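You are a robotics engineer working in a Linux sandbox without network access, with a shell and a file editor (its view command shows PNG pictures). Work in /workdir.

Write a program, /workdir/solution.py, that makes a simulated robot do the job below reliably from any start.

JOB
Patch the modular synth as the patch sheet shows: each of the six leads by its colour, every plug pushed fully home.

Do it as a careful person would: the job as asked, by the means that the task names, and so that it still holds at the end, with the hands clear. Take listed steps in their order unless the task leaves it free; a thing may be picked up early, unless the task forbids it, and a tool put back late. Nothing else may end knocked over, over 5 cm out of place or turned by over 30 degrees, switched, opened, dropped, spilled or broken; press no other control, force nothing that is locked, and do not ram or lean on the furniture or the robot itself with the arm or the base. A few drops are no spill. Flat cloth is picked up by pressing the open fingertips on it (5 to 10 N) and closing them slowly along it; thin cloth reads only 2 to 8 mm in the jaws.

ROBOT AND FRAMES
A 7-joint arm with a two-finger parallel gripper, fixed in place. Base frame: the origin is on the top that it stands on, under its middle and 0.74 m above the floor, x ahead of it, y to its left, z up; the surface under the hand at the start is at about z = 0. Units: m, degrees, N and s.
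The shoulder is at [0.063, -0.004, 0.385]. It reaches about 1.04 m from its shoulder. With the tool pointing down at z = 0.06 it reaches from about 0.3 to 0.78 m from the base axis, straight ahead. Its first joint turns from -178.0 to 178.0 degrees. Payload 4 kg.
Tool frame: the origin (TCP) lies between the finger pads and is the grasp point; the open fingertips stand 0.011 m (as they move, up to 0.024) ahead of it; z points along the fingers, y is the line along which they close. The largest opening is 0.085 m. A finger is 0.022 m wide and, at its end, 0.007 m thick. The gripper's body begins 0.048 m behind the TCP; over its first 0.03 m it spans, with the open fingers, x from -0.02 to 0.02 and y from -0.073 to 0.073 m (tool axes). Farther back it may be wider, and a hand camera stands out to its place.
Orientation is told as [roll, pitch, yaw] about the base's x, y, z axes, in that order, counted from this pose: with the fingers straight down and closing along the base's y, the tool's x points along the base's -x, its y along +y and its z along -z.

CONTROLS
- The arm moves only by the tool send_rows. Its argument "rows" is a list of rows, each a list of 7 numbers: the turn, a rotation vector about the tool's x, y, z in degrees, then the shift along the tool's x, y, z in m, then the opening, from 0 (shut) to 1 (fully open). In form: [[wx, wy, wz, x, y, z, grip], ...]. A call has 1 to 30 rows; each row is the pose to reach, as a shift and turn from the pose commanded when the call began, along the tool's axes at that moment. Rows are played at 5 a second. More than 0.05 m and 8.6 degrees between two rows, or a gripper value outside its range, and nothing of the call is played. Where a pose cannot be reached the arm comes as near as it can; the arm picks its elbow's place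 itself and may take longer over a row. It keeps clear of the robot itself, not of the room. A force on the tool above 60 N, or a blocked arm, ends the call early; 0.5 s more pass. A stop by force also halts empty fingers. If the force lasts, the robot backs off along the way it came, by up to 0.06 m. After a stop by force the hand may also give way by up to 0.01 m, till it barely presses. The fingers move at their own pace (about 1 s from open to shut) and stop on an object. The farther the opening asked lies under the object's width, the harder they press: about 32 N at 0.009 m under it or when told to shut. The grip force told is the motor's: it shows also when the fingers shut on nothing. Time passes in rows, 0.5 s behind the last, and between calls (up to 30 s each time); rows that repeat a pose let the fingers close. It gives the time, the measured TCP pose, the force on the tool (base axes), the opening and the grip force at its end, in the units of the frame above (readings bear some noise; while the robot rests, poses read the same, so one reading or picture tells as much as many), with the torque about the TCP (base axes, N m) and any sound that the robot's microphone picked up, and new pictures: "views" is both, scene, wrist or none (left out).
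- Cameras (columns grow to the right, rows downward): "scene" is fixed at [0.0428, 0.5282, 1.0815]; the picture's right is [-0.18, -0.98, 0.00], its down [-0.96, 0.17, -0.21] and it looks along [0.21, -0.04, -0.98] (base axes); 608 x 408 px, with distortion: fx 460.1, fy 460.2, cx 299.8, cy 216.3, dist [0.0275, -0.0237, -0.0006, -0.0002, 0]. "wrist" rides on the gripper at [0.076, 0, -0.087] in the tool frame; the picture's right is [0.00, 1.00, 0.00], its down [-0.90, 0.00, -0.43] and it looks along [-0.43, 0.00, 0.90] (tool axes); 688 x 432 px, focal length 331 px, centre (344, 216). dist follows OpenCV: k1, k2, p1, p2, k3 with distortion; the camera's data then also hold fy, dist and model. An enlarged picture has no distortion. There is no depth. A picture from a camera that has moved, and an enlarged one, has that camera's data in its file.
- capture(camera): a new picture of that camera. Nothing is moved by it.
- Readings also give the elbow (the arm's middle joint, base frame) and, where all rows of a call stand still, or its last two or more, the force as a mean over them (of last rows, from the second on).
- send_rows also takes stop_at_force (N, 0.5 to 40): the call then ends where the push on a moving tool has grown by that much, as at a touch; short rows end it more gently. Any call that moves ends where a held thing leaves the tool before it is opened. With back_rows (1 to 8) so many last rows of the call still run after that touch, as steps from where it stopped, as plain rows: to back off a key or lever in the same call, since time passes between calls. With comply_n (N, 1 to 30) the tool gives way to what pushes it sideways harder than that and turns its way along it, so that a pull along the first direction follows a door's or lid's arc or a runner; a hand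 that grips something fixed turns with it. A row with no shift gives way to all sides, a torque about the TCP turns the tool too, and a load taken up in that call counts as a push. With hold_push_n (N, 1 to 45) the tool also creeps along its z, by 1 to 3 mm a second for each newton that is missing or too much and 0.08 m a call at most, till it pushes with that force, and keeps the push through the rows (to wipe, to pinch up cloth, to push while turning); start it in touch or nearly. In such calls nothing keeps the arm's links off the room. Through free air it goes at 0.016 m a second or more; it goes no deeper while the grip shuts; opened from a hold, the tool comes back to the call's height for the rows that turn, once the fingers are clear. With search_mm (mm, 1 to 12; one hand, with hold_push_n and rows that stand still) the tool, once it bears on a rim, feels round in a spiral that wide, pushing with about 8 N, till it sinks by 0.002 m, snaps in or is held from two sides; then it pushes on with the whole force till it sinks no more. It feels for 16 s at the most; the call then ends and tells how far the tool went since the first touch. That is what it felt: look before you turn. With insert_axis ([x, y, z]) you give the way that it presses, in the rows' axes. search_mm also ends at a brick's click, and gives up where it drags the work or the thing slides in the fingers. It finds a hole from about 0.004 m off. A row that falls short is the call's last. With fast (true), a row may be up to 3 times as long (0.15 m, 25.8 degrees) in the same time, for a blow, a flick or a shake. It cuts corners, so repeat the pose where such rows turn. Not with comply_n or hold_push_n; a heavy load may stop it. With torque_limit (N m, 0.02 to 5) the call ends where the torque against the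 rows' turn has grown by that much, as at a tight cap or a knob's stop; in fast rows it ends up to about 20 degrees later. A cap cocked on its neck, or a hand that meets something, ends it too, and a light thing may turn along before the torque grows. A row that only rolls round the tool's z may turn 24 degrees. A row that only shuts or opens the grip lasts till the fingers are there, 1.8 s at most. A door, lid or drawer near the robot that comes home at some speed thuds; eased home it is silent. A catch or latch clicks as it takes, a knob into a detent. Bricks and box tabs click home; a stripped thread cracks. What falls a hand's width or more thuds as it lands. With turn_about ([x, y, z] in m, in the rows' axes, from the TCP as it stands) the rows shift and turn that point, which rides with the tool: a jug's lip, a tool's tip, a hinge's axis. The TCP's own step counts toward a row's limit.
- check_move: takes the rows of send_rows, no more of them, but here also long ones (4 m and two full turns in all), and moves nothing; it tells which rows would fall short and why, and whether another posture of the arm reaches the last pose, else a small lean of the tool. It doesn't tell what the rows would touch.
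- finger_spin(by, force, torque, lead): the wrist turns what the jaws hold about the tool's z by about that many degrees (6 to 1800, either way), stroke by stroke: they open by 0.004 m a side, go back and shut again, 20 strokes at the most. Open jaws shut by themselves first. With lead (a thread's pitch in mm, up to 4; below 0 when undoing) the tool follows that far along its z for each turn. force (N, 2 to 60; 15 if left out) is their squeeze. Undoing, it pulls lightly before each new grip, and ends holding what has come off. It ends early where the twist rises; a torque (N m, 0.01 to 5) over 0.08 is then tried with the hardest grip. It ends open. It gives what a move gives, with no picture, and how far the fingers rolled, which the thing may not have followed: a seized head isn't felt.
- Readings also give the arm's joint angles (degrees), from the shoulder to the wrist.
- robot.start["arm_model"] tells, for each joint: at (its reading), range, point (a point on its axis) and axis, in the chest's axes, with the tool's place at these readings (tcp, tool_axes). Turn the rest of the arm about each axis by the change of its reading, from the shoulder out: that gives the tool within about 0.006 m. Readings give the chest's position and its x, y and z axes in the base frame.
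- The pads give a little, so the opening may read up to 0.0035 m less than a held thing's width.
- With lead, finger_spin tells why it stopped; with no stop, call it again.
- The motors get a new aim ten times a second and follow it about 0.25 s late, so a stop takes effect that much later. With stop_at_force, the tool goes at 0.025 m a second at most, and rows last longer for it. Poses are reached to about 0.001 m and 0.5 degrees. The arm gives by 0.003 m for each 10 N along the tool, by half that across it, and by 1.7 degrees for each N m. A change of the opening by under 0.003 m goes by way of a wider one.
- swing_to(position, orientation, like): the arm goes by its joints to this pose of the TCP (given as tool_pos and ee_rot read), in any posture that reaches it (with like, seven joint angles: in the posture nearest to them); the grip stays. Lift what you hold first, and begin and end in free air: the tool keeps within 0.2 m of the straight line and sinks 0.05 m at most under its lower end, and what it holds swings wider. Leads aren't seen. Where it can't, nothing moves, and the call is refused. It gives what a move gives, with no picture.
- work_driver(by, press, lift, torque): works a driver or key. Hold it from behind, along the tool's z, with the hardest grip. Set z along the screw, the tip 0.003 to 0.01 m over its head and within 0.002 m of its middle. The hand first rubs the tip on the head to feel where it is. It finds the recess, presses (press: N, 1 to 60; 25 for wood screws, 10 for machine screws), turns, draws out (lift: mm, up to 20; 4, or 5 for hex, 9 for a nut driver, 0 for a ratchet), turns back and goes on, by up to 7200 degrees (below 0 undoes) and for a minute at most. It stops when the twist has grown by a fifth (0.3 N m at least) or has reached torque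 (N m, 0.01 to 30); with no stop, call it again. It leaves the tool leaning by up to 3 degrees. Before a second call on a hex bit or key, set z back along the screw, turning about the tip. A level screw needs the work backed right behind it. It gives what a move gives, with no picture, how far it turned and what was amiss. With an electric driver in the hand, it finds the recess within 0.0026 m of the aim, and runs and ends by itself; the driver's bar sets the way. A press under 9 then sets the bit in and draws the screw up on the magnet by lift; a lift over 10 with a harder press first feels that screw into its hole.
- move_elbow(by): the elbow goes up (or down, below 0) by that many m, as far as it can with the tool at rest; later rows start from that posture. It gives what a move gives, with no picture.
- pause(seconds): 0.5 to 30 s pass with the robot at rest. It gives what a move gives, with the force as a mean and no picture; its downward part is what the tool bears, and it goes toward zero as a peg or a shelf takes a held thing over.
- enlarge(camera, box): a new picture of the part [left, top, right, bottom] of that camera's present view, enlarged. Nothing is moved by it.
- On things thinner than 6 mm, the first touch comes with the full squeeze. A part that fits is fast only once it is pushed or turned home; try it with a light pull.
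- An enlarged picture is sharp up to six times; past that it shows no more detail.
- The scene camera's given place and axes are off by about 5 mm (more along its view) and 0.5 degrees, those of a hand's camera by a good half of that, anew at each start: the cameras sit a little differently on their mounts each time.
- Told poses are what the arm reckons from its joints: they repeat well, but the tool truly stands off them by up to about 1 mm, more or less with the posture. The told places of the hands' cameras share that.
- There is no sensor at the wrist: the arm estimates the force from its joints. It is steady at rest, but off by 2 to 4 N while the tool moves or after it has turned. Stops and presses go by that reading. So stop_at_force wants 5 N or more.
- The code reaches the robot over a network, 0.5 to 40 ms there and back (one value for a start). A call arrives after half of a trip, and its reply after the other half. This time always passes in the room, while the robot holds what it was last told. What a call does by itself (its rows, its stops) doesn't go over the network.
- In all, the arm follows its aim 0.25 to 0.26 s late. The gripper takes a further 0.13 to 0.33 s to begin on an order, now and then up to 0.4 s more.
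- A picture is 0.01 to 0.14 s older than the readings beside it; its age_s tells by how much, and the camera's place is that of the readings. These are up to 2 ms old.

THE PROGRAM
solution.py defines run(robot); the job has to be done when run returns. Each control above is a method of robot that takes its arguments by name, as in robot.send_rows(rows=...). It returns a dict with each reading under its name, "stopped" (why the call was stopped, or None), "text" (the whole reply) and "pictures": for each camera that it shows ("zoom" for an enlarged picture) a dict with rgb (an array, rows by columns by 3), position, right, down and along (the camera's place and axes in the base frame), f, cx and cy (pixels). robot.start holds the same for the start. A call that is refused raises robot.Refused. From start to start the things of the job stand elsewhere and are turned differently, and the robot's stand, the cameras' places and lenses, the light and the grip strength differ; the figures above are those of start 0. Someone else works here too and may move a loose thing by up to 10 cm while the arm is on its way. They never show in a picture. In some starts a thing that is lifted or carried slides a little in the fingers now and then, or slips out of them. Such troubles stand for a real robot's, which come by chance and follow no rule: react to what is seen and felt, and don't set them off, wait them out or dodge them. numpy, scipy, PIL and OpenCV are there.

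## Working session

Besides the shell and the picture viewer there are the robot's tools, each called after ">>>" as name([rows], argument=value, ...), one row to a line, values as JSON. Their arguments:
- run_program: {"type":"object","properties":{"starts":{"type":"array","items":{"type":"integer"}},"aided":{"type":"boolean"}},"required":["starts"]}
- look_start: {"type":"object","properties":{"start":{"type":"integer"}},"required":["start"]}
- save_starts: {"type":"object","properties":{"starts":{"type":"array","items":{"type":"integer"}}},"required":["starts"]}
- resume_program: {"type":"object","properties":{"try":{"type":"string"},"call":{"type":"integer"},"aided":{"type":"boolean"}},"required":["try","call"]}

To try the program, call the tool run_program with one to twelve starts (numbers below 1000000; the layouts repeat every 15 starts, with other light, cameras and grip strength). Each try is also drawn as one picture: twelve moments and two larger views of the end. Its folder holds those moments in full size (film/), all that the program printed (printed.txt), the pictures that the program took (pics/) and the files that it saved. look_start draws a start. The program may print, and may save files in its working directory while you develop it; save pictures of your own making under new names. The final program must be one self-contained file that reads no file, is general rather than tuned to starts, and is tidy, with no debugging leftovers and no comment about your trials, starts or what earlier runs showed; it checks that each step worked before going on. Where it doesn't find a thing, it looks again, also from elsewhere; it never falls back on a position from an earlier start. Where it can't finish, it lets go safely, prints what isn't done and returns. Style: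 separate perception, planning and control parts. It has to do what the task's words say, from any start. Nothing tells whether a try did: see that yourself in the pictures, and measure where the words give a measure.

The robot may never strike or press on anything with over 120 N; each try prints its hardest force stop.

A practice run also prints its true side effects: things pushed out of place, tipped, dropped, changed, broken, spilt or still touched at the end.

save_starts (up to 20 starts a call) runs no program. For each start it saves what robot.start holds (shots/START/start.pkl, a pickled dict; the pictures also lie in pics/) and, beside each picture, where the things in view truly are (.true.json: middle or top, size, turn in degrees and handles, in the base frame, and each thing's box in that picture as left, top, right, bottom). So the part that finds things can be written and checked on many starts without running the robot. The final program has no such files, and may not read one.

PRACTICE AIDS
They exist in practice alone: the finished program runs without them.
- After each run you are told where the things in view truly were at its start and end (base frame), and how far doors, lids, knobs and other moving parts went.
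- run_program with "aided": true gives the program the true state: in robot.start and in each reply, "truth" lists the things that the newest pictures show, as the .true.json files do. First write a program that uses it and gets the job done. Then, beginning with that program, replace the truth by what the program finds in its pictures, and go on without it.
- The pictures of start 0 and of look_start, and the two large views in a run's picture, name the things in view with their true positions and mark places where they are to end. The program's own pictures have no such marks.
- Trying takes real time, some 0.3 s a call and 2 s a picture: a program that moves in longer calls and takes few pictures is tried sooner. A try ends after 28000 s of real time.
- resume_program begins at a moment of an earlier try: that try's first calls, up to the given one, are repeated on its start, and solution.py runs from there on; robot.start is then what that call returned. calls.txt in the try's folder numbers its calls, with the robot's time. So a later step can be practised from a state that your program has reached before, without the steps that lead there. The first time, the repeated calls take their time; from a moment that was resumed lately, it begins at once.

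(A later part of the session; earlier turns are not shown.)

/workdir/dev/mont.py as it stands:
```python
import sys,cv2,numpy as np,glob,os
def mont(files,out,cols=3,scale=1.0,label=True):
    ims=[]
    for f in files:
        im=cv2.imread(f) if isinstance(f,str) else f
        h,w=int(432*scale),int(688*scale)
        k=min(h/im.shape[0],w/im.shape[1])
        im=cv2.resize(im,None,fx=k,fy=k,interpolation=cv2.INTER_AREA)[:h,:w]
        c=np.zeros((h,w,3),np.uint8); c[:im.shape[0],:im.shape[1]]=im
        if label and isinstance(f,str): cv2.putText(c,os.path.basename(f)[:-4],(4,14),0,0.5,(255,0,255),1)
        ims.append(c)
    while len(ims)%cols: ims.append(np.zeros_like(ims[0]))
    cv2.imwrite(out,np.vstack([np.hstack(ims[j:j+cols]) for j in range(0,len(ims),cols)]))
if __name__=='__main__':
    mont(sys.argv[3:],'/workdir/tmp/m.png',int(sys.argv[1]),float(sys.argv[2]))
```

View /workdir/tmp/purple_034.png

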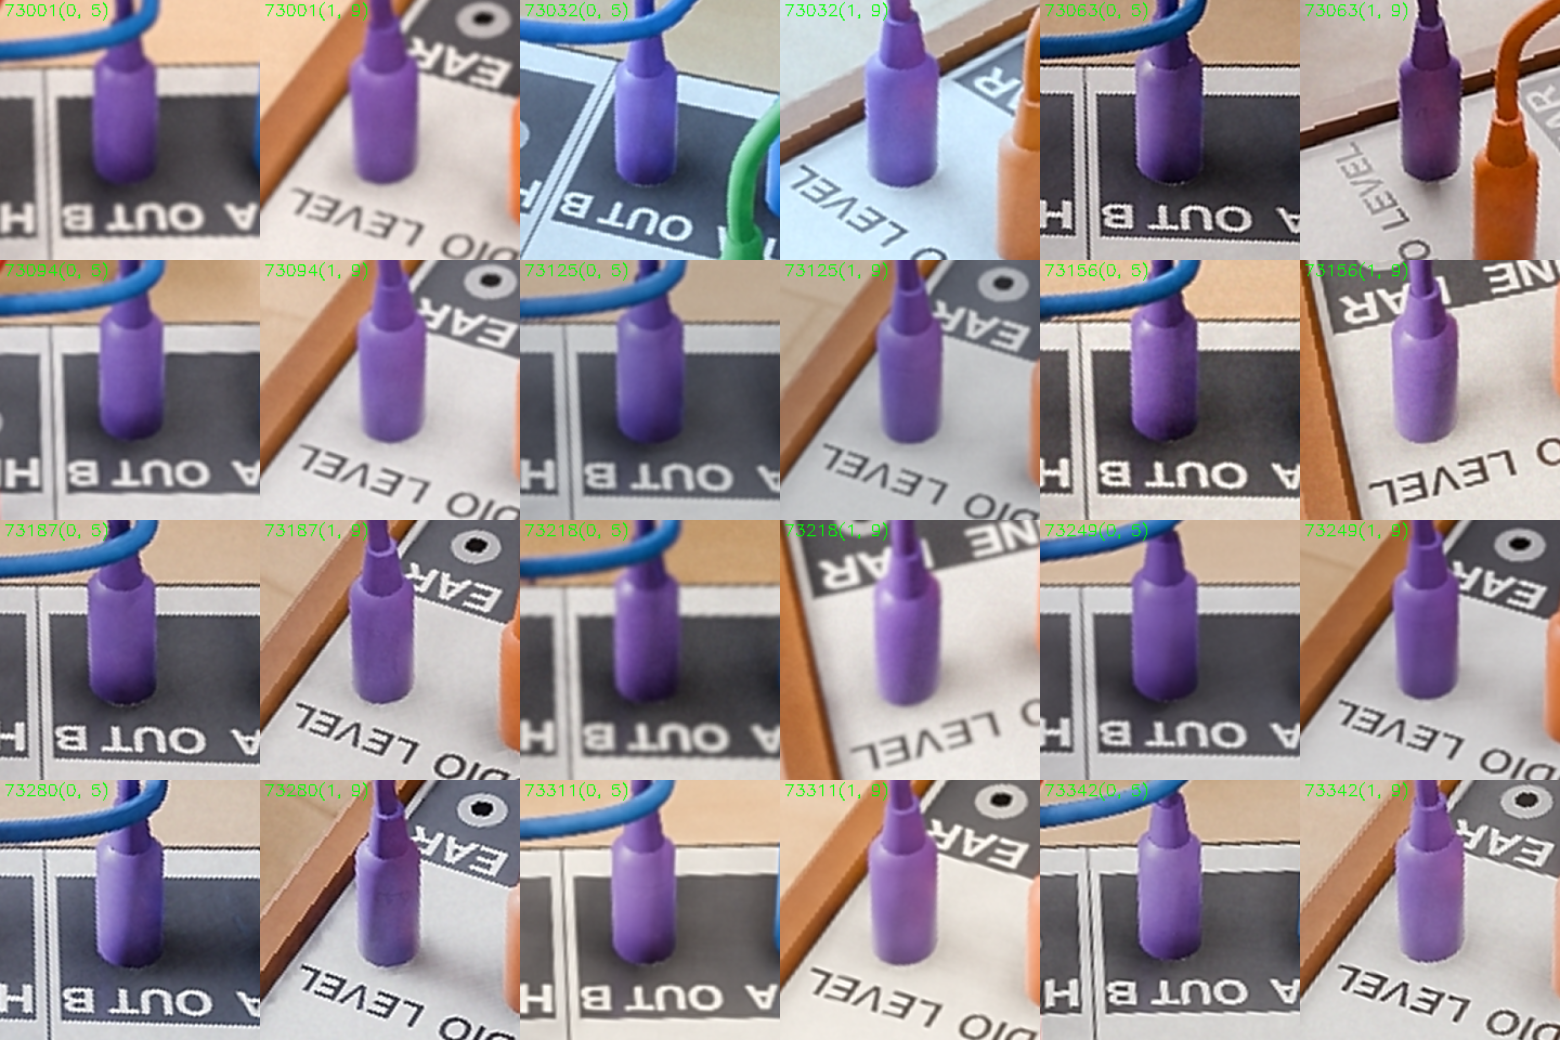

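>>> run_program(starts=[73373,73404,73435,284513,391744,460225,518709,602843,735016,847392,903158,968477])

```text
start 73373: the program ran to its end; ended at 704 s after 389 calls; force stops 0; side effects: none; picture: runs/035_start73373/film.png
truly, at the start (base frame, m): yellow patch lead middle [0.281, 0.43, 0.012]; yellow patch plug middle [0.149, 0.419, 0.014], turned -85.0 degrees; yellow patch plug middle [0.414, 0.441, 0.014], turned -85.0 degrees; green patch lead middle [0.278, 0.47, 0.012]; green patch plug middle [0.146, 0.459, 0.014], turned -85.0 degrees; green patch plug middle [0.411, 0.48, 0.014], turned -85.0 degrees; red patch lead middle [0.275, 0.51, 0.012]; red patch plug middle [0.142, 0.499, 0.014], turned -85.0 degrees; red patch plug middle [0.407, 0.52, 0.014], turned -85.0 degrees; blue patch lead middle [0.272, 0.55, 0.012]; blue patch plug middle [0.139, 0.539, 0.014], turned -85.0 degrees; blue patch plug middle [0.404, 0.56, 0.014], turned -85.0 degrees; orange patch lead middle [0.269, 0.589, 0.012]; orange patch plug middle [0.136, 0.579, 0.014], turned -85.0 degrees; orange patch plug middle [0.401, 0.6, 0.014], turned -85.0 degrees; purple patch lead middle [0.265, 0.629, 0.012]
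truly, at the end (base frame, m): yellow patch lead middle [0.245, 0.255, 0.111]; yellow patch plug middle [0.266, 0.254, 0.064], turned -169.0 degrees; yellow patch plug middle [0.226, 0.31, 0.064], turned -63.0 degrees; green patch lead middle [0.225, 0.242, 0.128]; green patch plug middle [0.226, 0.282, 0.064], turned 159.0 degrees; green patch plug middle [0.267, 0.198, 0.064], turned -92.0 degrees; red patch lead middle [0.223, 0.187, 0.125]; red patch plug middle [0.226, 0.226, 0.064], turned 141.0 degrees; red patch plug middle [0.267, 0.142, 0.064], turned -62.0 degrees; blue patch lead middle [0.224, 0.169, 0.092]; blue patch plug middle [0.227, 0.198, 0.064], turned 147.0 degrees; blue patch plug middle [0.267, 0.114, 0.064], turned -64.0 degrees; orange patch lead middle [0.222, 0.1, 0.127]; orange patch plug middle [0.227, 0.114, 0.064], turned 149.0 degrees; orange patch plug middle [0.268, 0.086, 0.064], turned -107.0 degrees; purple patch lead middle [0.228, 0.114, 0.125]
All six leads are patched.

start 73404: the program ran to its end; ended at 768 s after 432 calls; force stops 0; side effects: none; picture: runs/035_start73404/film.png
truly, at the start (base frame, m): yellow patch lead middle [0.491, -0.286, 0.012]; yellow patch plug middle [0.452, -0.159, 0.014], turned -163.0 degrees; yellow patch plug middle [0.529, -0.413, 0.014], turned -163.0 degrees; green patch lead middle [0.529, -0.274, 0.012]; green patch plug middle [0.49, -0.147, 0.014], turned -163.0 degrees; green patch plug middle [0.567, -0.402, 0.014], turned -163.0 degrees; red patch lead middle [0.567, -0.263, 0.012]; red patch plug middle [0.529, -0.136, 0.014], turned -163.0 degrees; red patch plug middle [0.606, -0.39, 0.014], turned -163.0 degrees; blue patch lead middle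 [0.606, -0.251, 0.012]; blue patch plug middle [0.567, -0.124, 0.014], turned -163.0 degrees; blue patch plug middle [0.644, -0.378, 0.014], turned -163.0 degrees; orange patch lead middle [0.644, -0.24, 0.012]; orange patch plug middle [0.605, -0.112, 0.014], turned -163.0 degrees; orange patch plug middle [0.682, -0.367, 0.014], turned -163.0 degrees; purple patch lead middle [0.682, -0.228, 0.012]
truly, at the end (base frame, m): yellow patch lead middle [0.326, -0.192, 0.123]; yellow patch plug middle [0.306, -0.237, 0.064], turned 102.0 degrees; yellow patch plug middle [0.361, -0.197, 0.064], turned -155.0 degrees; green patch lead middle [0.294, -0.194, 0.126]; green patch plug middle [0.333, -0.197, 0.064], turned 54.0 degrees; green patch plug middle [0.249, -0.238, 0.064], turned 162.0 degrees; red patch lead middle [0.239, -0.194, 0.125]; red patch plug middle [0.277, -0.197, 0.064], turned 47.0 degrees; red patch plug middle [0.193, -0.238, 0.064], turned -153.0 degrees; blue patch lead middle [0.22, -0.194, 0.093]; blue patch plug middle [0.249, -0.198, 0.064], turned 58.0 degrees; blue patch plug middle [0.166, -0.238, 0.064], turned -154.0 degrees; orange patch lead middle [0.15, -0.193, 0.127]; orange patch plug middle [0.165, -0.198, 0.064], turned 64.0 degrees; orange patch plug middle [0.137, -0.238, 0.064], turned 164.0 degrees; purple patch lead middle [0.166, -0.199, 0.127]
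Setback: the red plug slipped on its way.
All six leads are patched.

start 73435: the program ran to its end; ended at 722 s after 397 calls; force stops 0; side effects: none; picture: runs/035_start73435/film.png
truly, at the start (base frame, m): yellow patch lead middle [0.314, 0.344, 0.012]; yellow patch plug middle [0.181, 0.337, 0.014], turned -87.0 degrees; yellow patch plug middle [0.447, 0.35, 0.014], turned -87.0 degrees; green patch lead middle [0.312, 0.384, 0.012]; green patch plug middle [0.179, 0.377, 0.014], turned -87.0 degrees; green patch plug middle [0.445, 0.39, 0.014], turned -87.0 degrees; red patch lead middle [0.31, 0.424, 0.012]; red patch plug middle [0.177, 0.417, 0.014], turned -87.0 degrees; red patch plug middle [0.443, 0.43, 0.014], turned -87.0 degrees; blue patch lead middle [0.308, 0.464, 0.012]; blue patch plug middle [0.175, 0.457, 0.014], turned -87.0 degrees; blue patch plug middle [0.441, 0.47, 0.014], turned -87.0 degrees; orange patch lead middle [0.306, 0.504, 0.012]; orange patch plug middle [0.173, 0.497, 0.014], turned -87.0 degrees; orange patch plug middle [0.439, 0.51, 0.014], turned -87.0 degrees; purple patch lead middle [0.304, 0.544, 0.012]
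truly, at the end (base frame, m): yellow patch lead middle [0.275, 0.187, 0.122]; yellow patch plug middle [0.312, 0.176, 0.064], turned 155.0 degrees; yellow patch plug middle [0.275, 0.234, 0.064], turned -65.0 degrees; green patch lead middle [0.27, 0.169, 0.126]; green patch plug middle [0.273, 0.206, 0.064], turned 145.0 degrees; green patch plug middle [0.31, 0.12, 0.064], turned -96.0 degrees; red patch lead middle [0.266, 0.111, 0.125]; red patch plug middle [0.271, 0.15, 0.064], turned 135.0 degrees; red patch plug middle [0.307, 0.064, 0.064], turned -67.0 degrees; blue patch lead middle [0.265, 0.093, 0.097]; blue patch plug middle [0.27, 0.122, 0.064], turned 149.0 degrees; blue patch plug middle [0.306, 0.036, 0.064], turned -66.0 degrees; orange patch lead middle [0.26, 0.024, 0.127]; orange patch plug middle [0.266, 0.038, 0.064], turned 146.0 degrees; orange patch plug middle [0.305, 0.008, 0.064], turned -108.0 degrees; purple patch lead middle [0.267, 0.039, 0.126]
All six leads are patched.

start 284513: the program ran to its end; ended at 706 s after 389 calls; force stops 0; side effects: none; picture: runs/035_start284513/film.png
truly, at the start (base frame, m): yellow patch lead middle [0.281, 0.43, 0.012]; yellow patch plug middle [0.149, 0.419, 0.014], turned -85.0 degrees; yellow patch plug middle [0.414, 0.441, 0.014], turned -85.0 degrees; green patch lead middle [0.278, 0.47, 0.012]; green patch plug middle [0.146, 0.459, 0.014], turned -85.0 degrees; green patch plug middle [0.411, 0.48, 0.014], turned -85.0 degrees; red patch lead middle [0.275, 0.51, 0.012]; red patch plug middle [0.142, 0.499, 0.014], turned -85.0 degrees; red patch plug middle [0.407, 0.52, 0.014], turned -85.0 degrees; blue patch lead middle [0.272, 0.55, 0.012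]; blue patch plug middle [0.139, 0.539, 0.014], turned -85.0 degrees; blue patch plug middle [0.404, 0.56, 0.014], turned -85.0 degrees; orange patch lead middle [0.269, 0.589, 0.012]; orange patch plug middle [0.136, 0.579, 0.014], turned -85.0 degrees; orange patch plug middle [0.401, 0.6, 0.014], turned -85.0 degrees; purple patch lead middle [0.265, 0.629, 0.012]
truly, at the end (base frame, m): yellow patch lead middle [0.229, 0.259, 0.118]; yellow patch plug middle [0.267, 0.254, 0.064], turned -164.0 degrees; yellow patch plug middle [0.226, 0.31, 0.064], turned -64.0 degrees; green patch lead middle [0.226, 0.247, 0.126]; green patch plug middle [0.226, 0.282, 0.064], turned 153.0 degrees; green patch plug middle [0.267, 0.198, 0.064], turned -109.0 degrees; red patch lead middle [0.227, 0.188, 0.127]; red patch plug middle [0.227, 0.226, 0.064], turned 148.0 degrees; red patch plug middle [0.268, 0.142, 0.064], turned -62.0 degrees; blue patch lead middle [0.225, 0.169, 0.092]; blue patch plug middle [0.227, 0.198, 0.064], turned 147.0 degrees; blue patch plug middle [0.268, 0.114, 0.064], turned -66.0 degrees; orange patch lead middle [0.223, 0.1, 0.127]; orange patch plug middle [0.228, 0.114, 0.064], turned 149.0 degrees; orange patch plug middle [0.268, 0.086, 0.064], turned -106.0 degrees; purple patch lead middle [0.229, 0.115, 0.126]
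All six leads are patched.

start 391744: the program ran to its end; ended at 756 s after 421 calls; force stops 0; side effects: none; picture: runs/035_start391744/film.png
truly, at the start (base frame, m): yellow patch lead middle [0.304, 0.386, 0.012]; yellow patch plug middle [0.171, 0.388, 0.014], turned -91.0 degrees; yellow patch plug middle [0.437, 0.385, 0.014], turned -91.0 degrees; green patch lead middle [0.304, 0.426, 0.012]; green patch plug middle [0.171, 0.428, 0.014], turned -91.0 degrees; green patch plug middle [0.437, 0.425, 0.014], turned -91.0 degrees; red patch lead middle [0.305, 0.466, 0.012]; red patch plug middle [0.172, 0.468, 0.014], turned -91.0 degrees; red patch plug middle [0.438, 0.465, 0.014], turned -91.0 degrees; blue patch lead middle [0.305, 0.506, 0.012]; blue patch plug middle [0.172, 0.508, 0.014], turned -91.0 degrees; blue patch plug middle [0.438, 0.505, 0.014], turned -91.0 degrees; orange patch lead middle [0.306, 0.546, 0.012]; orange patch plug middle [0.173, 0.548, 0.014], turned -91.0 degrees; orange patch plug middle [0.439, 0.545, 0.014], turned -91.0 degrees; purple patch lead middle [0.306, 0.586, 0.012]
truly, at the end (base frame, m): yellow patch lead middle [0.264, 0.234, 0.122]; yellow patch plug middle [0.309, 0.214, 0.064], turned -168.0 degrees; yellow patch plug middle [0.269, 0.27, 0.064], turned -61.0 degrees; green patch lead middle [0.265, 0.202, 0.126]; green patch plug middle [0.269, 0.242, 0.064], turned 143.0 degrees; green patch plug middle [0.31, 0.158, 0.064], turned -107.0 degrees; red patch lead middle [0.266, 0.147, 0.125]; red patch plug middle [0.27, 0.186, 0.064], turned 146.0 degrees; red patch plug middle [0.311, 0.102, 0.064], turned -64.0 degrees; blue patch lead middle [0.266, 0.129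, 0.097]; blue patch plug middle [0.27, 0.158, 0.064], turned 149.0 degrees; blue patch plug middle [0.311, 0.074, 0.064], turned -64.0 degrees; orange patch lead middle [0.266, 0.059, 0.128]; orange patch plug middle [0.271, 0.074, 0.064], turned 162.0 degrees; orange patch plug middle [0.311, 0.046, 0.064], turned -107.0 degrees; purple patch lead middle [0.272, 0.074, 0.126]
All six leads are patched.

start 460225: the program ran to its end; ended at 757 s after 422 calls; force stops 0; side effects: none; picture: runs/035_start460225/film.png
truly, at the start (base frame, m): yellow patch lead middle [0.314, 0.344, 0.012]; yellow patch plug middle [0.181, 0.337, 0.014], turned -87.0 degrees; yellow patch plug middle [0.447, 0.35, 0.014], turned -87.0 degrees; green patch lead middle [0.312, 0.384, 0.012]; green patch plug middle [0.179, 0.377, 0.014], turned -87.0 degrees; green patch plug middle [0.445, 0.39, 0.014], turned -87.0 degrees; red patch lead middle [0.31, 0.424, 0.012]; red patch plug middle [0.177, 0.417, 0.014], turned -87.0 degrees; red patch plug middle [0.443, 0.43, 0.014], turned -87.0 degrees; blue patch lead middle [0.308, 0.464, 0.012]; blue patch plug middle [0.175, 0.457, 0.014], turned -87.0 degrees; blue patch plug middle [0.441, 0.47, 0.014], turned -87.0 degrees; orange patch lead middle [0.306, 0.504, 0.012]; orange patch plug middle [0.173, 0.497, 0.014], turned -87.0 degrees; orange patch plug middle [0.439, 0.51, 0.014], turned -87.0 degrees; purple patch lead middle [0.304, 0.544, 0.012]
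truly, at the end (base frame, m): yellow patch lead middle [0.275, 0.185, 0.12]; yellow patch plug middle [0.312, 0.176, 0.064], turned 162.0 degrees; yellow patch plug middle [0.275, 0.234, 0.064], turned -66.0 degrees; green patch lead middle [0.272, 0.171, 0.127]; green patch plug middle [0.273, 0.206, 0.064], turned 144.0 degrees; green patch plug middle [0.31, 0.12, 0.064], turned -110.0 degrees; red patch lead middle [0.267, 0.111, 0.126]; red patch plug middle [0.271, 0.15, 0.064], turned 135.0 degrees; red patch plug middle [0.307, 0.064, 0.064], turned -67.0 degrees; blue patch lead middle [0.266, 0.093, 0.092]; blue patch plug middle [0.27, 0.122, 0.064], turned 147.0 degrees; blue patch plug middle [0.306, 0.036, 0.064], turned -67.0 degrees; orange patch lead middle [0.26, 0.024, 0.127]; orange patch plug middle [0.266, 0.038, 0.064], turned 145.0 degrees; orange patch plug middle [0.305, 0.008, 0.064], turned -108.0 degrees; purple patch lead middle [0.267, 0.038, 0.126]
Setback: the yellow plug slipped on its way.
All six leads are patched.

start 518709: the program ran to its end; ended at 707 s after 399 calls; force stops 0; side effects: none; picture: runs/035_start518709/film.png
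truly, at the start (base frame, m): yellow patch lead middle [0.491, -0.286, 0.012]; yellow patch plug middle [0.452, -0.159, 0.014], turned -163.0 degrees; yellow patch plug middle [0.529, -0.413, 0.014], turned -163.0 degrees; green patch lead middle [0.529, -0.274, 0.012]; green patch plug middle [0.49, -0.147, 0.014], turned -163.0 degrees; green patch plug middle [0.567, -0.402, 0.014], turned -163.0 degrees; red patch lead middle [0.567, -0.263, 0.012]; red patch plug middle [0.529, -0.136, 0.014], turned -163.0 degrees; red patch plug middle [0.606, -0.39, 0.014], turned -163.0 degrees; blue patch lead middle [0.606, -0.251, 0.012]; blue patch plug middle [0.567, -0.124, 0.014], turned -163.0 degrees; blue patch plug middle [0.644, -0.378, 0.014], turned -163.0 degrees; orange patch lead middle [0.644, -0.24, 0.012]; orange patch plug middle [0.605, -0.112, 0.014], turned -163.0 degrees; orange patch plug middle [0.682, -0.367, 0.014], turned -163.0 degrees; purple patch lead middle [0.682, -0.228, 0.012]
truly, at the end (base frame, m): yellow patch lead middle [0.327, -0.191, 0.122]; yellow patch plug middle [0.306, -0.237, 0.064], turned 102.0 degrees; yellow patch plug middle [0.361, -0.197, 0.064], turned -154.0 degrees; green patch lead middle [0.293, -0.193, 0.125]; green patch plug middle [0.333, -0.197, 0.064], turned 58.0 degrees; green patch plug middle [0.25, -0.238, 0.064], turned 160.0 degrees; red patch lead middle [0.238, -0.194, 0.125]; red patch plug middle [0.277, -0.197, 0.064], turned 55.0 degrees; red patch plug middle [0.194, -0.238, 0.064], turned -156.0 degrees; blue patch lead middle [0.22, -0.195, 0.092]; blue patch plug middle [0.249, -0.198, 0.064], turned 58.0 degrees; blue patch plug middle [0.166, -0.238, 0.064], turned -156.0 degrees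; orange patch lead middle [0.151, -0.193, 0.127]; orange patch plug middle [0.165, -0.198, 0.064], turned 61.0 degrees; orange patch plug middle [0.138, -0.238, 0.064], turned 164.0 degrees; purple patch lead middle [0.166, -0.199, 0.126]
All six leads are patched.

start 602843: the program ran to its end; ended at 743 s after 416 calls; force stops 0; side effects: none; picture: runs/035_start602843/film.png
truly, at the start (base frame, m): yellow patch lead middle [0.281, 0.43, 0.012]; yellow patch plug middle [0.149, 0.419, 0.014], turned -85.0 degrees; yellow patch plug middle [0.414, 0.441, 0.014], turned -85.0 degrees; green patch lead middle [0.278, 0.47, 0.012]; green patch plug middle [0.146, 0.459, 0.014], turned -85.0 degrees; green patch plug middle [0.411, 0.48, 0.014], turned -85.0 degrees; red patch lead middle [0.275, 0.51, 0.012]; red patch plug middle [0.142, 0.499, 0.014], turned -85.0 degrees; red patch plug middle [0.407, 0.52, 0.014], turned -85.0 degrees; blue patch lead middle [0.272, 0.55, 0.012]; blue patch plug middle [0.139, 0.539, 0.014], turned -85.0 degrees; blue patch plug middle [0.404, 0.56, 0.014], turned -85.0 degrees; orange patch lead middle [0.269, 0.589, 0.012]; orange patch plug middle [0.136, 0.579, 0.014], turned -85.0 degrees; orange patch plug middle [0.401, 0.6, 0.014], turned -85.0 degrees; purple patch lead middle [0.265, 0.629, 0.012]
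truly, at the end (base frame, m): yellow patch lead middle [0.238, 0.255, 0.114]; yellow patch plug middle [0.267, 0.254, 0.064], turned -175.0 degrees; yellow patch plug middle [0.226, 0.31, 0.064], turned -63.0 degrees; green patch lead middle [0.228, 0.246, 0.129]; green patch plug middle [0.226, 0.282, 0.064], turned 151.0 degrees; green patch plug middle [0.267, 0.198, 0.064], turned -108.0 degrees; red patch lead middle [0.224, 0.187, 0.125]; red patch plug middle [0.227, 0.226, 0.064], turned 146.0 degrees; red patch plug middle [0.268, 0.142, 0.064], turned -62.0 degrees; blue patch lead middle [0.227, 0.169, 0.089]; blue patch plug middle [0.227, 0.198, 0.064], turned 152.0 degrees; blue patch plug middle [0.268, 0.114, 0.064], turned -65.0 degrees; orange patch lead middle [0.222, 0.099, 0.126]; orange patch plug middle [0.228, 0.114, 0.064], turned 147.0 degrees; orange patch plug middle [0.268, 0.086, 0.064], turned -106.0 degrees; purple patch lead middle [0.228, 0.114, 0.125]
Setback: the yellow plug slipped on its way.
All six leads are patched.

start 735016: the program ran to its end; ended at 757 s after 416 calls; force stops 0; side effects: none; picture: runs/035_start735016/film.png
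truly, at the start (base frame, m): yellow patch lead middle [0.322, 0.339, 0.012]; yellow patch plug middle [0.189, 0.338, 0.014], turned -90.0 degrees; yellow patch plug middle [0.455, 0.34, 0.014], turned -90.0 degrees; green patch lead middle [0.322, 0.379, 0.012]; green patch plug middle [0.188, 0.378, 0.014], turned -90.0 degrees; green patch plug middle [0.454, 0.38, 0.014], turned -90.0 degrees; red patch lead middle [0.321, 0.419, 0.012]; red patch plug middle [0.188, 0.418, 0.014], turned -90.0 degrees; red patch plug middle [0.454, 0.42, 0.014], turned -90.0 degrees; blue patch lead middle [0.321, 0.459, 0.012]; blue patch plug middle [0.188, 0.458, 0.014], turned -90.0 degrees; blue patch plug middle [0.454, 0.46, 0.014], turned -90.0 degrees; orange patch lead middle [0.321, 0.499, 0.012]; orange patch plug middle [0.188, 0.498, 0.014], turned -90.0 degrees; orange patch plug middle [0.454, 0.5, 0.014], turned -90.0 degrees; purple patch lead middle [0.32, 0.539, 0.012]
truly, at the end (base frame, m): yellow patch lead middle [0.28, 0.176, 0.124]; yellow patch plug middle [0.323, 0.156, 0.064], turned -172.0 degrees; yellow patch plug middle [0.285, 0.213, 0.064], turned -64.0 degrees; green patch lead middle [0.28, 0.145, 0.127]; green patch plug middle [0.284, 0.185, 0.064], turned 150.0 degrees; green patch plug middle [0.322, 0.1, 0.064], turned -110.0 degrees; red patch lead middle [0.278, 0.09, 0.125]; red patch plug middle [0.283, 0.129, 0.064], turned 143.0 degrees; red patch plug middle [0.32, 0.044, 0.064], turned -64.0 degrees; blue patch lead middle [0.277, 0.072, 0.099]; blue patch plug middle [0.282, 0.101, 0.064], turned 147.0 degrees; blue patch plug middle [0.319, 0.016, 0.064], turned -69.0 degrees; orange patch lead middle [0.274, 0.004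, 0.128]; orange patch plug middle [0.279, 0.017, 0.064], turned 144.0 degrees; orange patch plug middle [0.318, -0.012, 0.064], turned -108.0 degrees; purple patch lead middle [0.28, 0.018, 0.126]
All six leads are patched.

start 847392: the program ran to its end; ended at 730 s after 398 calls; force stops 0; side effects: none; picture: runs/035_start847392/film.png
truly, at the start (base frame, m): yellow patch lead middle [0.313, 0.394, 0.012]; yellow patch plug middle [0.181, 0.38, 0.014], turned -84.0 degrees; yellow patch plug middle [0.446, 0.408, 0.014], turned -84.0 degrees; green patch lead middle [0.309, 0.434, 0.012]; green patch plug middle [0.177, 0.42, 0.014], turned -84.0 degrees; green patch plug middle [0.441, 0.448, 0.014], turned -84.0 degrees; red patch lead middle [0.305, 0.474, 0.012]; red patch plug middle [0.173, 0.46, 0.014], turned -84.0 degrees; red patch plug middle [0.437, 0.488, 0.014], turned -84.0 degrees; blue patch lead middle [0.3, 0.514, 0.012]; blue patch plug middle [0.168, 0.499, 0.014], turned -84.0 degrees; blue patch plug middle [0.433, 0.528, 0.014], turned -84.0 degrees; orange patch lead middle [0.296, 0.553, 0.012]; orange patch plug middle [0.164, 0.539, 0.014], turned -84.0 degrees; orange patch plug middle [0.428, 0.568, 0.014], turned -84.0 degrees; purple patch lead middle [0.292, 0.593, 0.012]
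truly, at the end (base frame, m): yellow patch lead middle [0.255, 0.226, 0.12]; yellow patch plug middle [0.293, 0.217, 0.064], turned 166.0 degrees; yellow patch plug middle [0.256, 0.274, 0.064], turned -66.0 degrees; green patch lead middle [0.252, 0.212, 0.127]; green patch plug middle [0.254, 0.247, 0.064], turned 142.0 degrees; green patch plug middle [0.29, 0.16, 0.064], turned -111.0 degrees; red patch lead middle [0.246, 0.151, 0.125]; red patch plug middle [0.251, 0.191, 0.064], turned 144.0 degrees; red patch plug middle [0.287, 0.104, 0.064], turned -66.0 degrees; blue patch lead middle [0.245, 0.134, 0.095]; blue patch plug middle [0.25, 0.163, 0.064], turned 146.0 degrees; blue patch plug middle [0.285, 0.077, 0.064], turned -69.0 degrees; orange patch lead middle [0.239, 0.064, 0.127]; orange patch plug middle [0.245, 0.079, 0.064], turned 153.0 degrees; orange patch plug middle [0.284, 0.049, 0.064], turned -110.0 degrees; purple patch lead middle [0.246, 0.079, 0.126]
All six leads are patched.

start 903158: the program ran to its end; ended at 719 s after 392 calls; force stops 0; side effects: none; picture: runs/035_start903158/film.png
truly, at the start (base frame, m): yellow patch lead middle [0.281, 0.43, 0.012]; yellow patch plug middle [0.149, 0.419, 0.014], turned -85.0 degrees; yellow patch plug middle [0.414, 0.441, 0.014], turned -85.0 degrees; green patch lead middle [0.278, 0.47, 0.012]; green patch plug middle [0.146, 0.459, 0.014], turned -85.0 degrees; green patch plug middle [0.411, 0.48, 0.014], turned -85.0 degrees; red patch lead middle [0.275, 0.51, 0.012]; red patch plug middle [0.142, 0.499, 0.014], turned -85.0 degrees; red patch plug middle [0.407, 0.52, 0.014], turned -85.0 degrees; blue patch lead middle [0.272, 0.55, 0.012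]; blue patch plug middle [0.139, 0.539, 0.014], turned -85.0 degrees; blue patch plug middle [0.404, 0.56, 0.014], turned -85.0 degrees; orange patch lead middle [0.269, 0.589, 0.012]; orange patch plug middle [0.136, 0.579, 0.014], turned -85.0 degrees; orange patch plug middle [0.401, 0.6, 0.014], turned -85.0 degrees; purple patch lead middle [0.265, 0.629, 0.012]
truly, at the end (base frame, m): yellow patch lead middle [0.236, 0.258, 0.119]; yellow patch plug middle [0.267, 0.255, 0.064], turned 168.0 degrees; yellow patch plug middle [0.226, 0.31, 0.064], turned -61.0 degrees; green patch lead middle [0.228, 0.245, 0.129]; green patch plug middle [0.226, 0.282, 0.064], turned 148.0 degrees; green patch plug middle [0.267, 0.198, 0.064], turned -91.0 degrees; red patch lead middle [0.224, 0.188, 0.125]; red patch plug middle [0.227, 0.226, 0.064], turned 134.0 degrees; red patch plug middle [0.268, 0.142, 0.064], turned -62.0 degrees; blue patch lead middle [0.225, 0.169, 0.091]; blue patch plug middle [0.227, 0.198, 0.064], turned 148.0 degrees; blue patch plug middle [0.268, 0.114, 0.064], turned -63.0 degrees; orange patch lead middle [0.223, 0.1, 0.127]; orange patch plug middle [0.228, 0.114, 0.064], turned 149.0 degrees; orange patch plug middle [0.268, 0.086, 0.064], turned -106.0 degrees; purple patch lead middle [0.229, 0.115, 0.127]
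All six leads are patched.

start 968477: the program ran to its end; ended at 707 s after 394 calls; force stops 0; side effects: none; picture: runs/035_start968477/film.png
truly, at the start (base frame, m): yellow patch lead middle [0.297, 0.437, 0.012]; yellow patch plug middle [0.165, 0.453, 0.014], turned -97.0 degrees; yellow patch plug middle [0.429, 0.42, 0.014], turned -97.0 degrees; green patch lead middle [0.302, 0.476, 0.012]; green patch plug middle [0.17, 0.493, 0.014], turned -97.0 degrees; green patch plug middle [0.434, 0.46, 0.014], turned -97.0 degrees; red patch lead middle [0.307, 0.516, 0.012]; red patch plug middle [0.175, 0.532, 0.014], turned -97.0 degrees; red patch plug middle [0.439, 0.499, 0.014], turned -97.0 degrees; blue patch lead middle [0.312, 0.556, 0.012]; blue patch plug middle [0.18, 0.572, 0.014], turned -97.0 degrees; blue patch plug middle [0.444, 0.539, 0.014], turned -97.0 degrees; orange patch lead middle [0.317, 0.595, 0.012]; orange patch plug middle [0.185, 0.612, 0.014], turned -97.0 degrees; orange patch plug middle [0.449, 0.579, 0.014], turned -97.0 degrees; purple patch lead middle [0.322, 0.635, 0.012]
truly, at the end (base frame, m): yellow patch lead middle [0.236, 0.265, 0.12]; yellow patch plug middle [0.237, 0.295, 0.064], turned -53.0 degrees; green patch lead middle [0.248, 0.228, 0.126]; green patch plug middle [0.3, 0.193, 0.064], turned -98.0 degrees; red patch lead middle [0.26, 0.174, 0.125]; red patch plug middle [0.255, 0.213, 0.064], turned 152.0 degrees; red patch plug middle [0.312, 0.139, 0.064], turned -52.0 degrees; blue patch lead middle [0.264, 0.156, 0.093]; blue patch plug middle [0.261, 0.185, 0.064], turned 161.0 degrees; blue patch plug middle [0.317, 0.111, 0.064], turned -51.0 degrees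; orange patch lead middle [0.278, 0.088, 0.129]; orange patch plug middle [0.278, 0.103, 0.064], turned 179.0 degrees; orange patch plug middle [0.323, 0.084, 0.064], turned -93.0 degrees; purple patch lead middle [0.28, 0.105, 0.127]; purple patch plug middle [0.266, 0.158, 0.064], turned 159.0 degrees; purple patch plug middle [0.329, 0.056, 0.064], turned -96.0 degrees
All six leads are patched.
```

```bash
cd /workdir/dev; export OMP_NUM_THREADS=1 OPENBLAS_NUM_THREADS=1; sed -i "s|^mont(rows.*|cv2.imwrite(f'../tmp/purple_{sys.argv[1]}.png',np.vstack([np.hstack(rows[k:k+6]) for k in range(0,24,6)]))|" verify.py; python verify.py 035; python mont.py 3 0.8 $(ls ../runs/035_start968477/pics/*.png | tail -6); cd ..; md5sum solution.py tmp/solution_v2.py runs/035_start968477/solution.py; grep -il "thud" runs/03[45]_*/*.txt
```

```text
035_start284513 purple ['s0.21 +0.5mm', 's0.13 -0.5mm'] green out s0.21 +0.0 all: min score 0.13 max +1.0
035_start391744 purple ['s0.26 +1.3mm', 's0.28 -0.3mm'] green out s0.28 +1.3 all: min score 0.25 max +1.3
035_start460225 purple ['s0.25 -0.3mm', 's0.31 -0.8mm'] green out s0.26 +0.3 all: min score 0.25 max +0.8
035_start518709 purple ['s0.25 +1.0mm', 's0.32 +0.0mm'] green out s0.27 +0.5 all: min score 0.25 max +1.0
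035_start602843 purple ['s0.24 -0.5mm', 's0.32 +0.0mm'] green out s0.27 +0.5 all: min score 0.24 max +1.0
842fcf03986f9e7cd5ba77a7a7189926  solution.py
842fcf03986f9e7cd5ba77a7a7189926  tmp/solution_v2.py
842fcf03986f9e7cd5ba77a7a7189926  runs/035_start968477/solution.py
Traceback (most recent call last):
  File "/workdir/dev/verify.py", line 8, in <module>
    S,mount=fit_synth([v for v,f in zip(W,found) if f[1]>.5 and distance(v.camera.p,rough.to_base(JACKS_MIDDLE))<.33],rough,JACKS)
    ^^^^^^^
TypeError: cannot unpack non-iterable NoneType object
```

View /workdir/tmp/purple_035.png

```text
The path /workdir/tmp/purple_035.png does not exist. Please provide a valid path.
```

View /workdir/tmp/m.png

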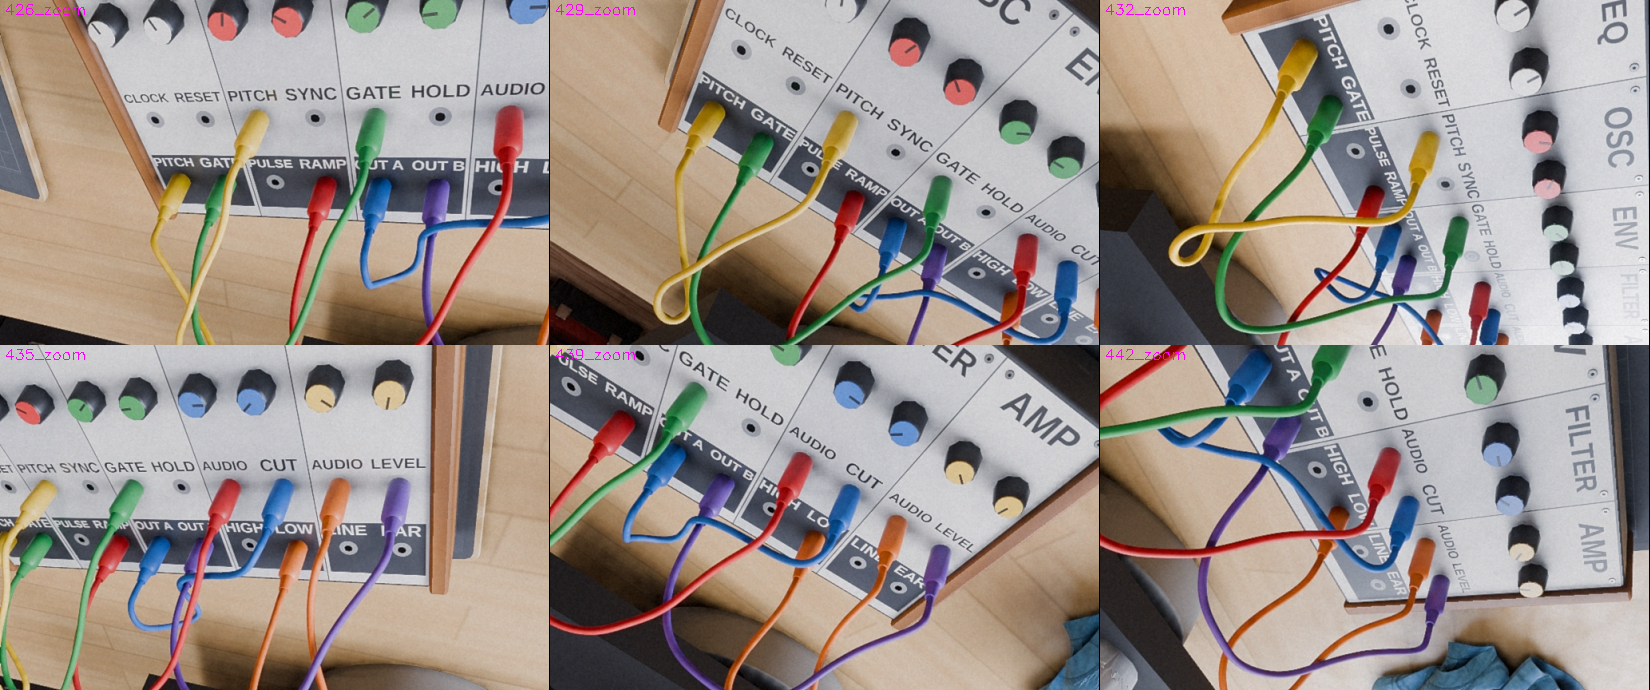

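```bash
cd /workdir/dev; export OMP_NUM_THREADS=1 OPENBLAS_NUM_THREADS=1; sed -i "s/if f\[1\]>.5 and distance/if distance/" verify.py; python verify.py 035
```

```text
035_start284513 purple ['s0.21 -0.5mm', 's0.14 +0.0mm'] green out s0.21 -1.0 all: min score 0.14 max +1.0
035_start391744 purple ['s0.26 +1.3mm', 's0.28 -0.3mm'] green out s0.28 +1.3 all: min score 0.25 max +1.3
035_start460225 purple ['s0.26 +0.0mm', 's0.32 +0.0mm'] green out s0.28 +0.0 all: min score 0.26 max +0.5
035_start518709 purple ['s0.25 +1.0mm', 's0.32 +0.0mm'] green out s0.27 +0.5 all: min score 0.25 max +1.0
035_start602843 purple ['s0.24 +0.0mm', 's0.32 +0.0mm'] green out s0.28 +0.0 all: min score 0.24 max +1.5
035_start73373 purple ['s0.24 +1.0mm', 's0.33 +0.5mm'] green out s0.24 -0.5 all: min score 0.24 max +1.0
035_start73404 purple ['s0.23 +0.8mm', 's0.24 +0.8mm'] green out s0.25 +0.8 all: min score 0.23 max +0.8
035_start73435 purple ['s0.26 +0.5mm', 's0.26 +0.0mm'] green out s0.27 -0.5 all: min score 0.25 max +1.0
035_start735016 purple ['s0.26 +0.5mm', 's0.22 -1.0mm'] green out s0.25 +1.0 all: min score 0.22 max +1.0
035_start847392 purple ['s0.25 -0.3mm', 's0.28 +0.3mm'] green out s0.27 -0.8 all: min score 0.25 max +1.3
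035_start903158 purple ['s0.25 -0.5mm', 's0.33 +1.5mm'] green out s0.29 +0.0 all: min score 0.25 max +1.5
035_start968477 purple ['s0.22 +1.5mm', 's0.32 +0.5mm'] green out s0.29 +0.0 all: min score 0.22 max +1.5
```

View /workdir/tmp/purple_035.png

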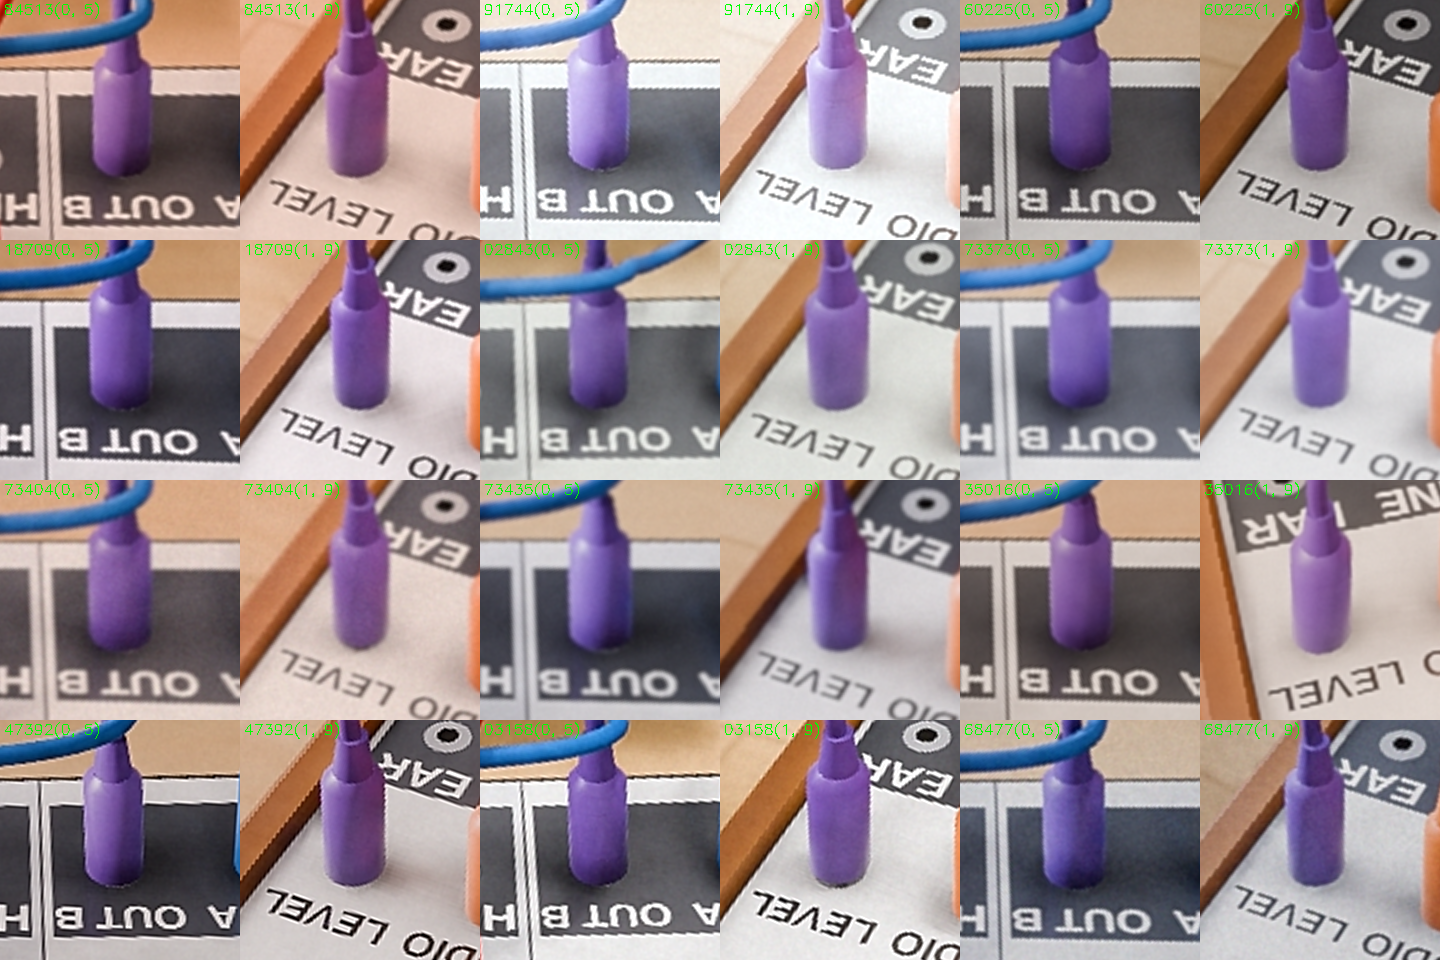

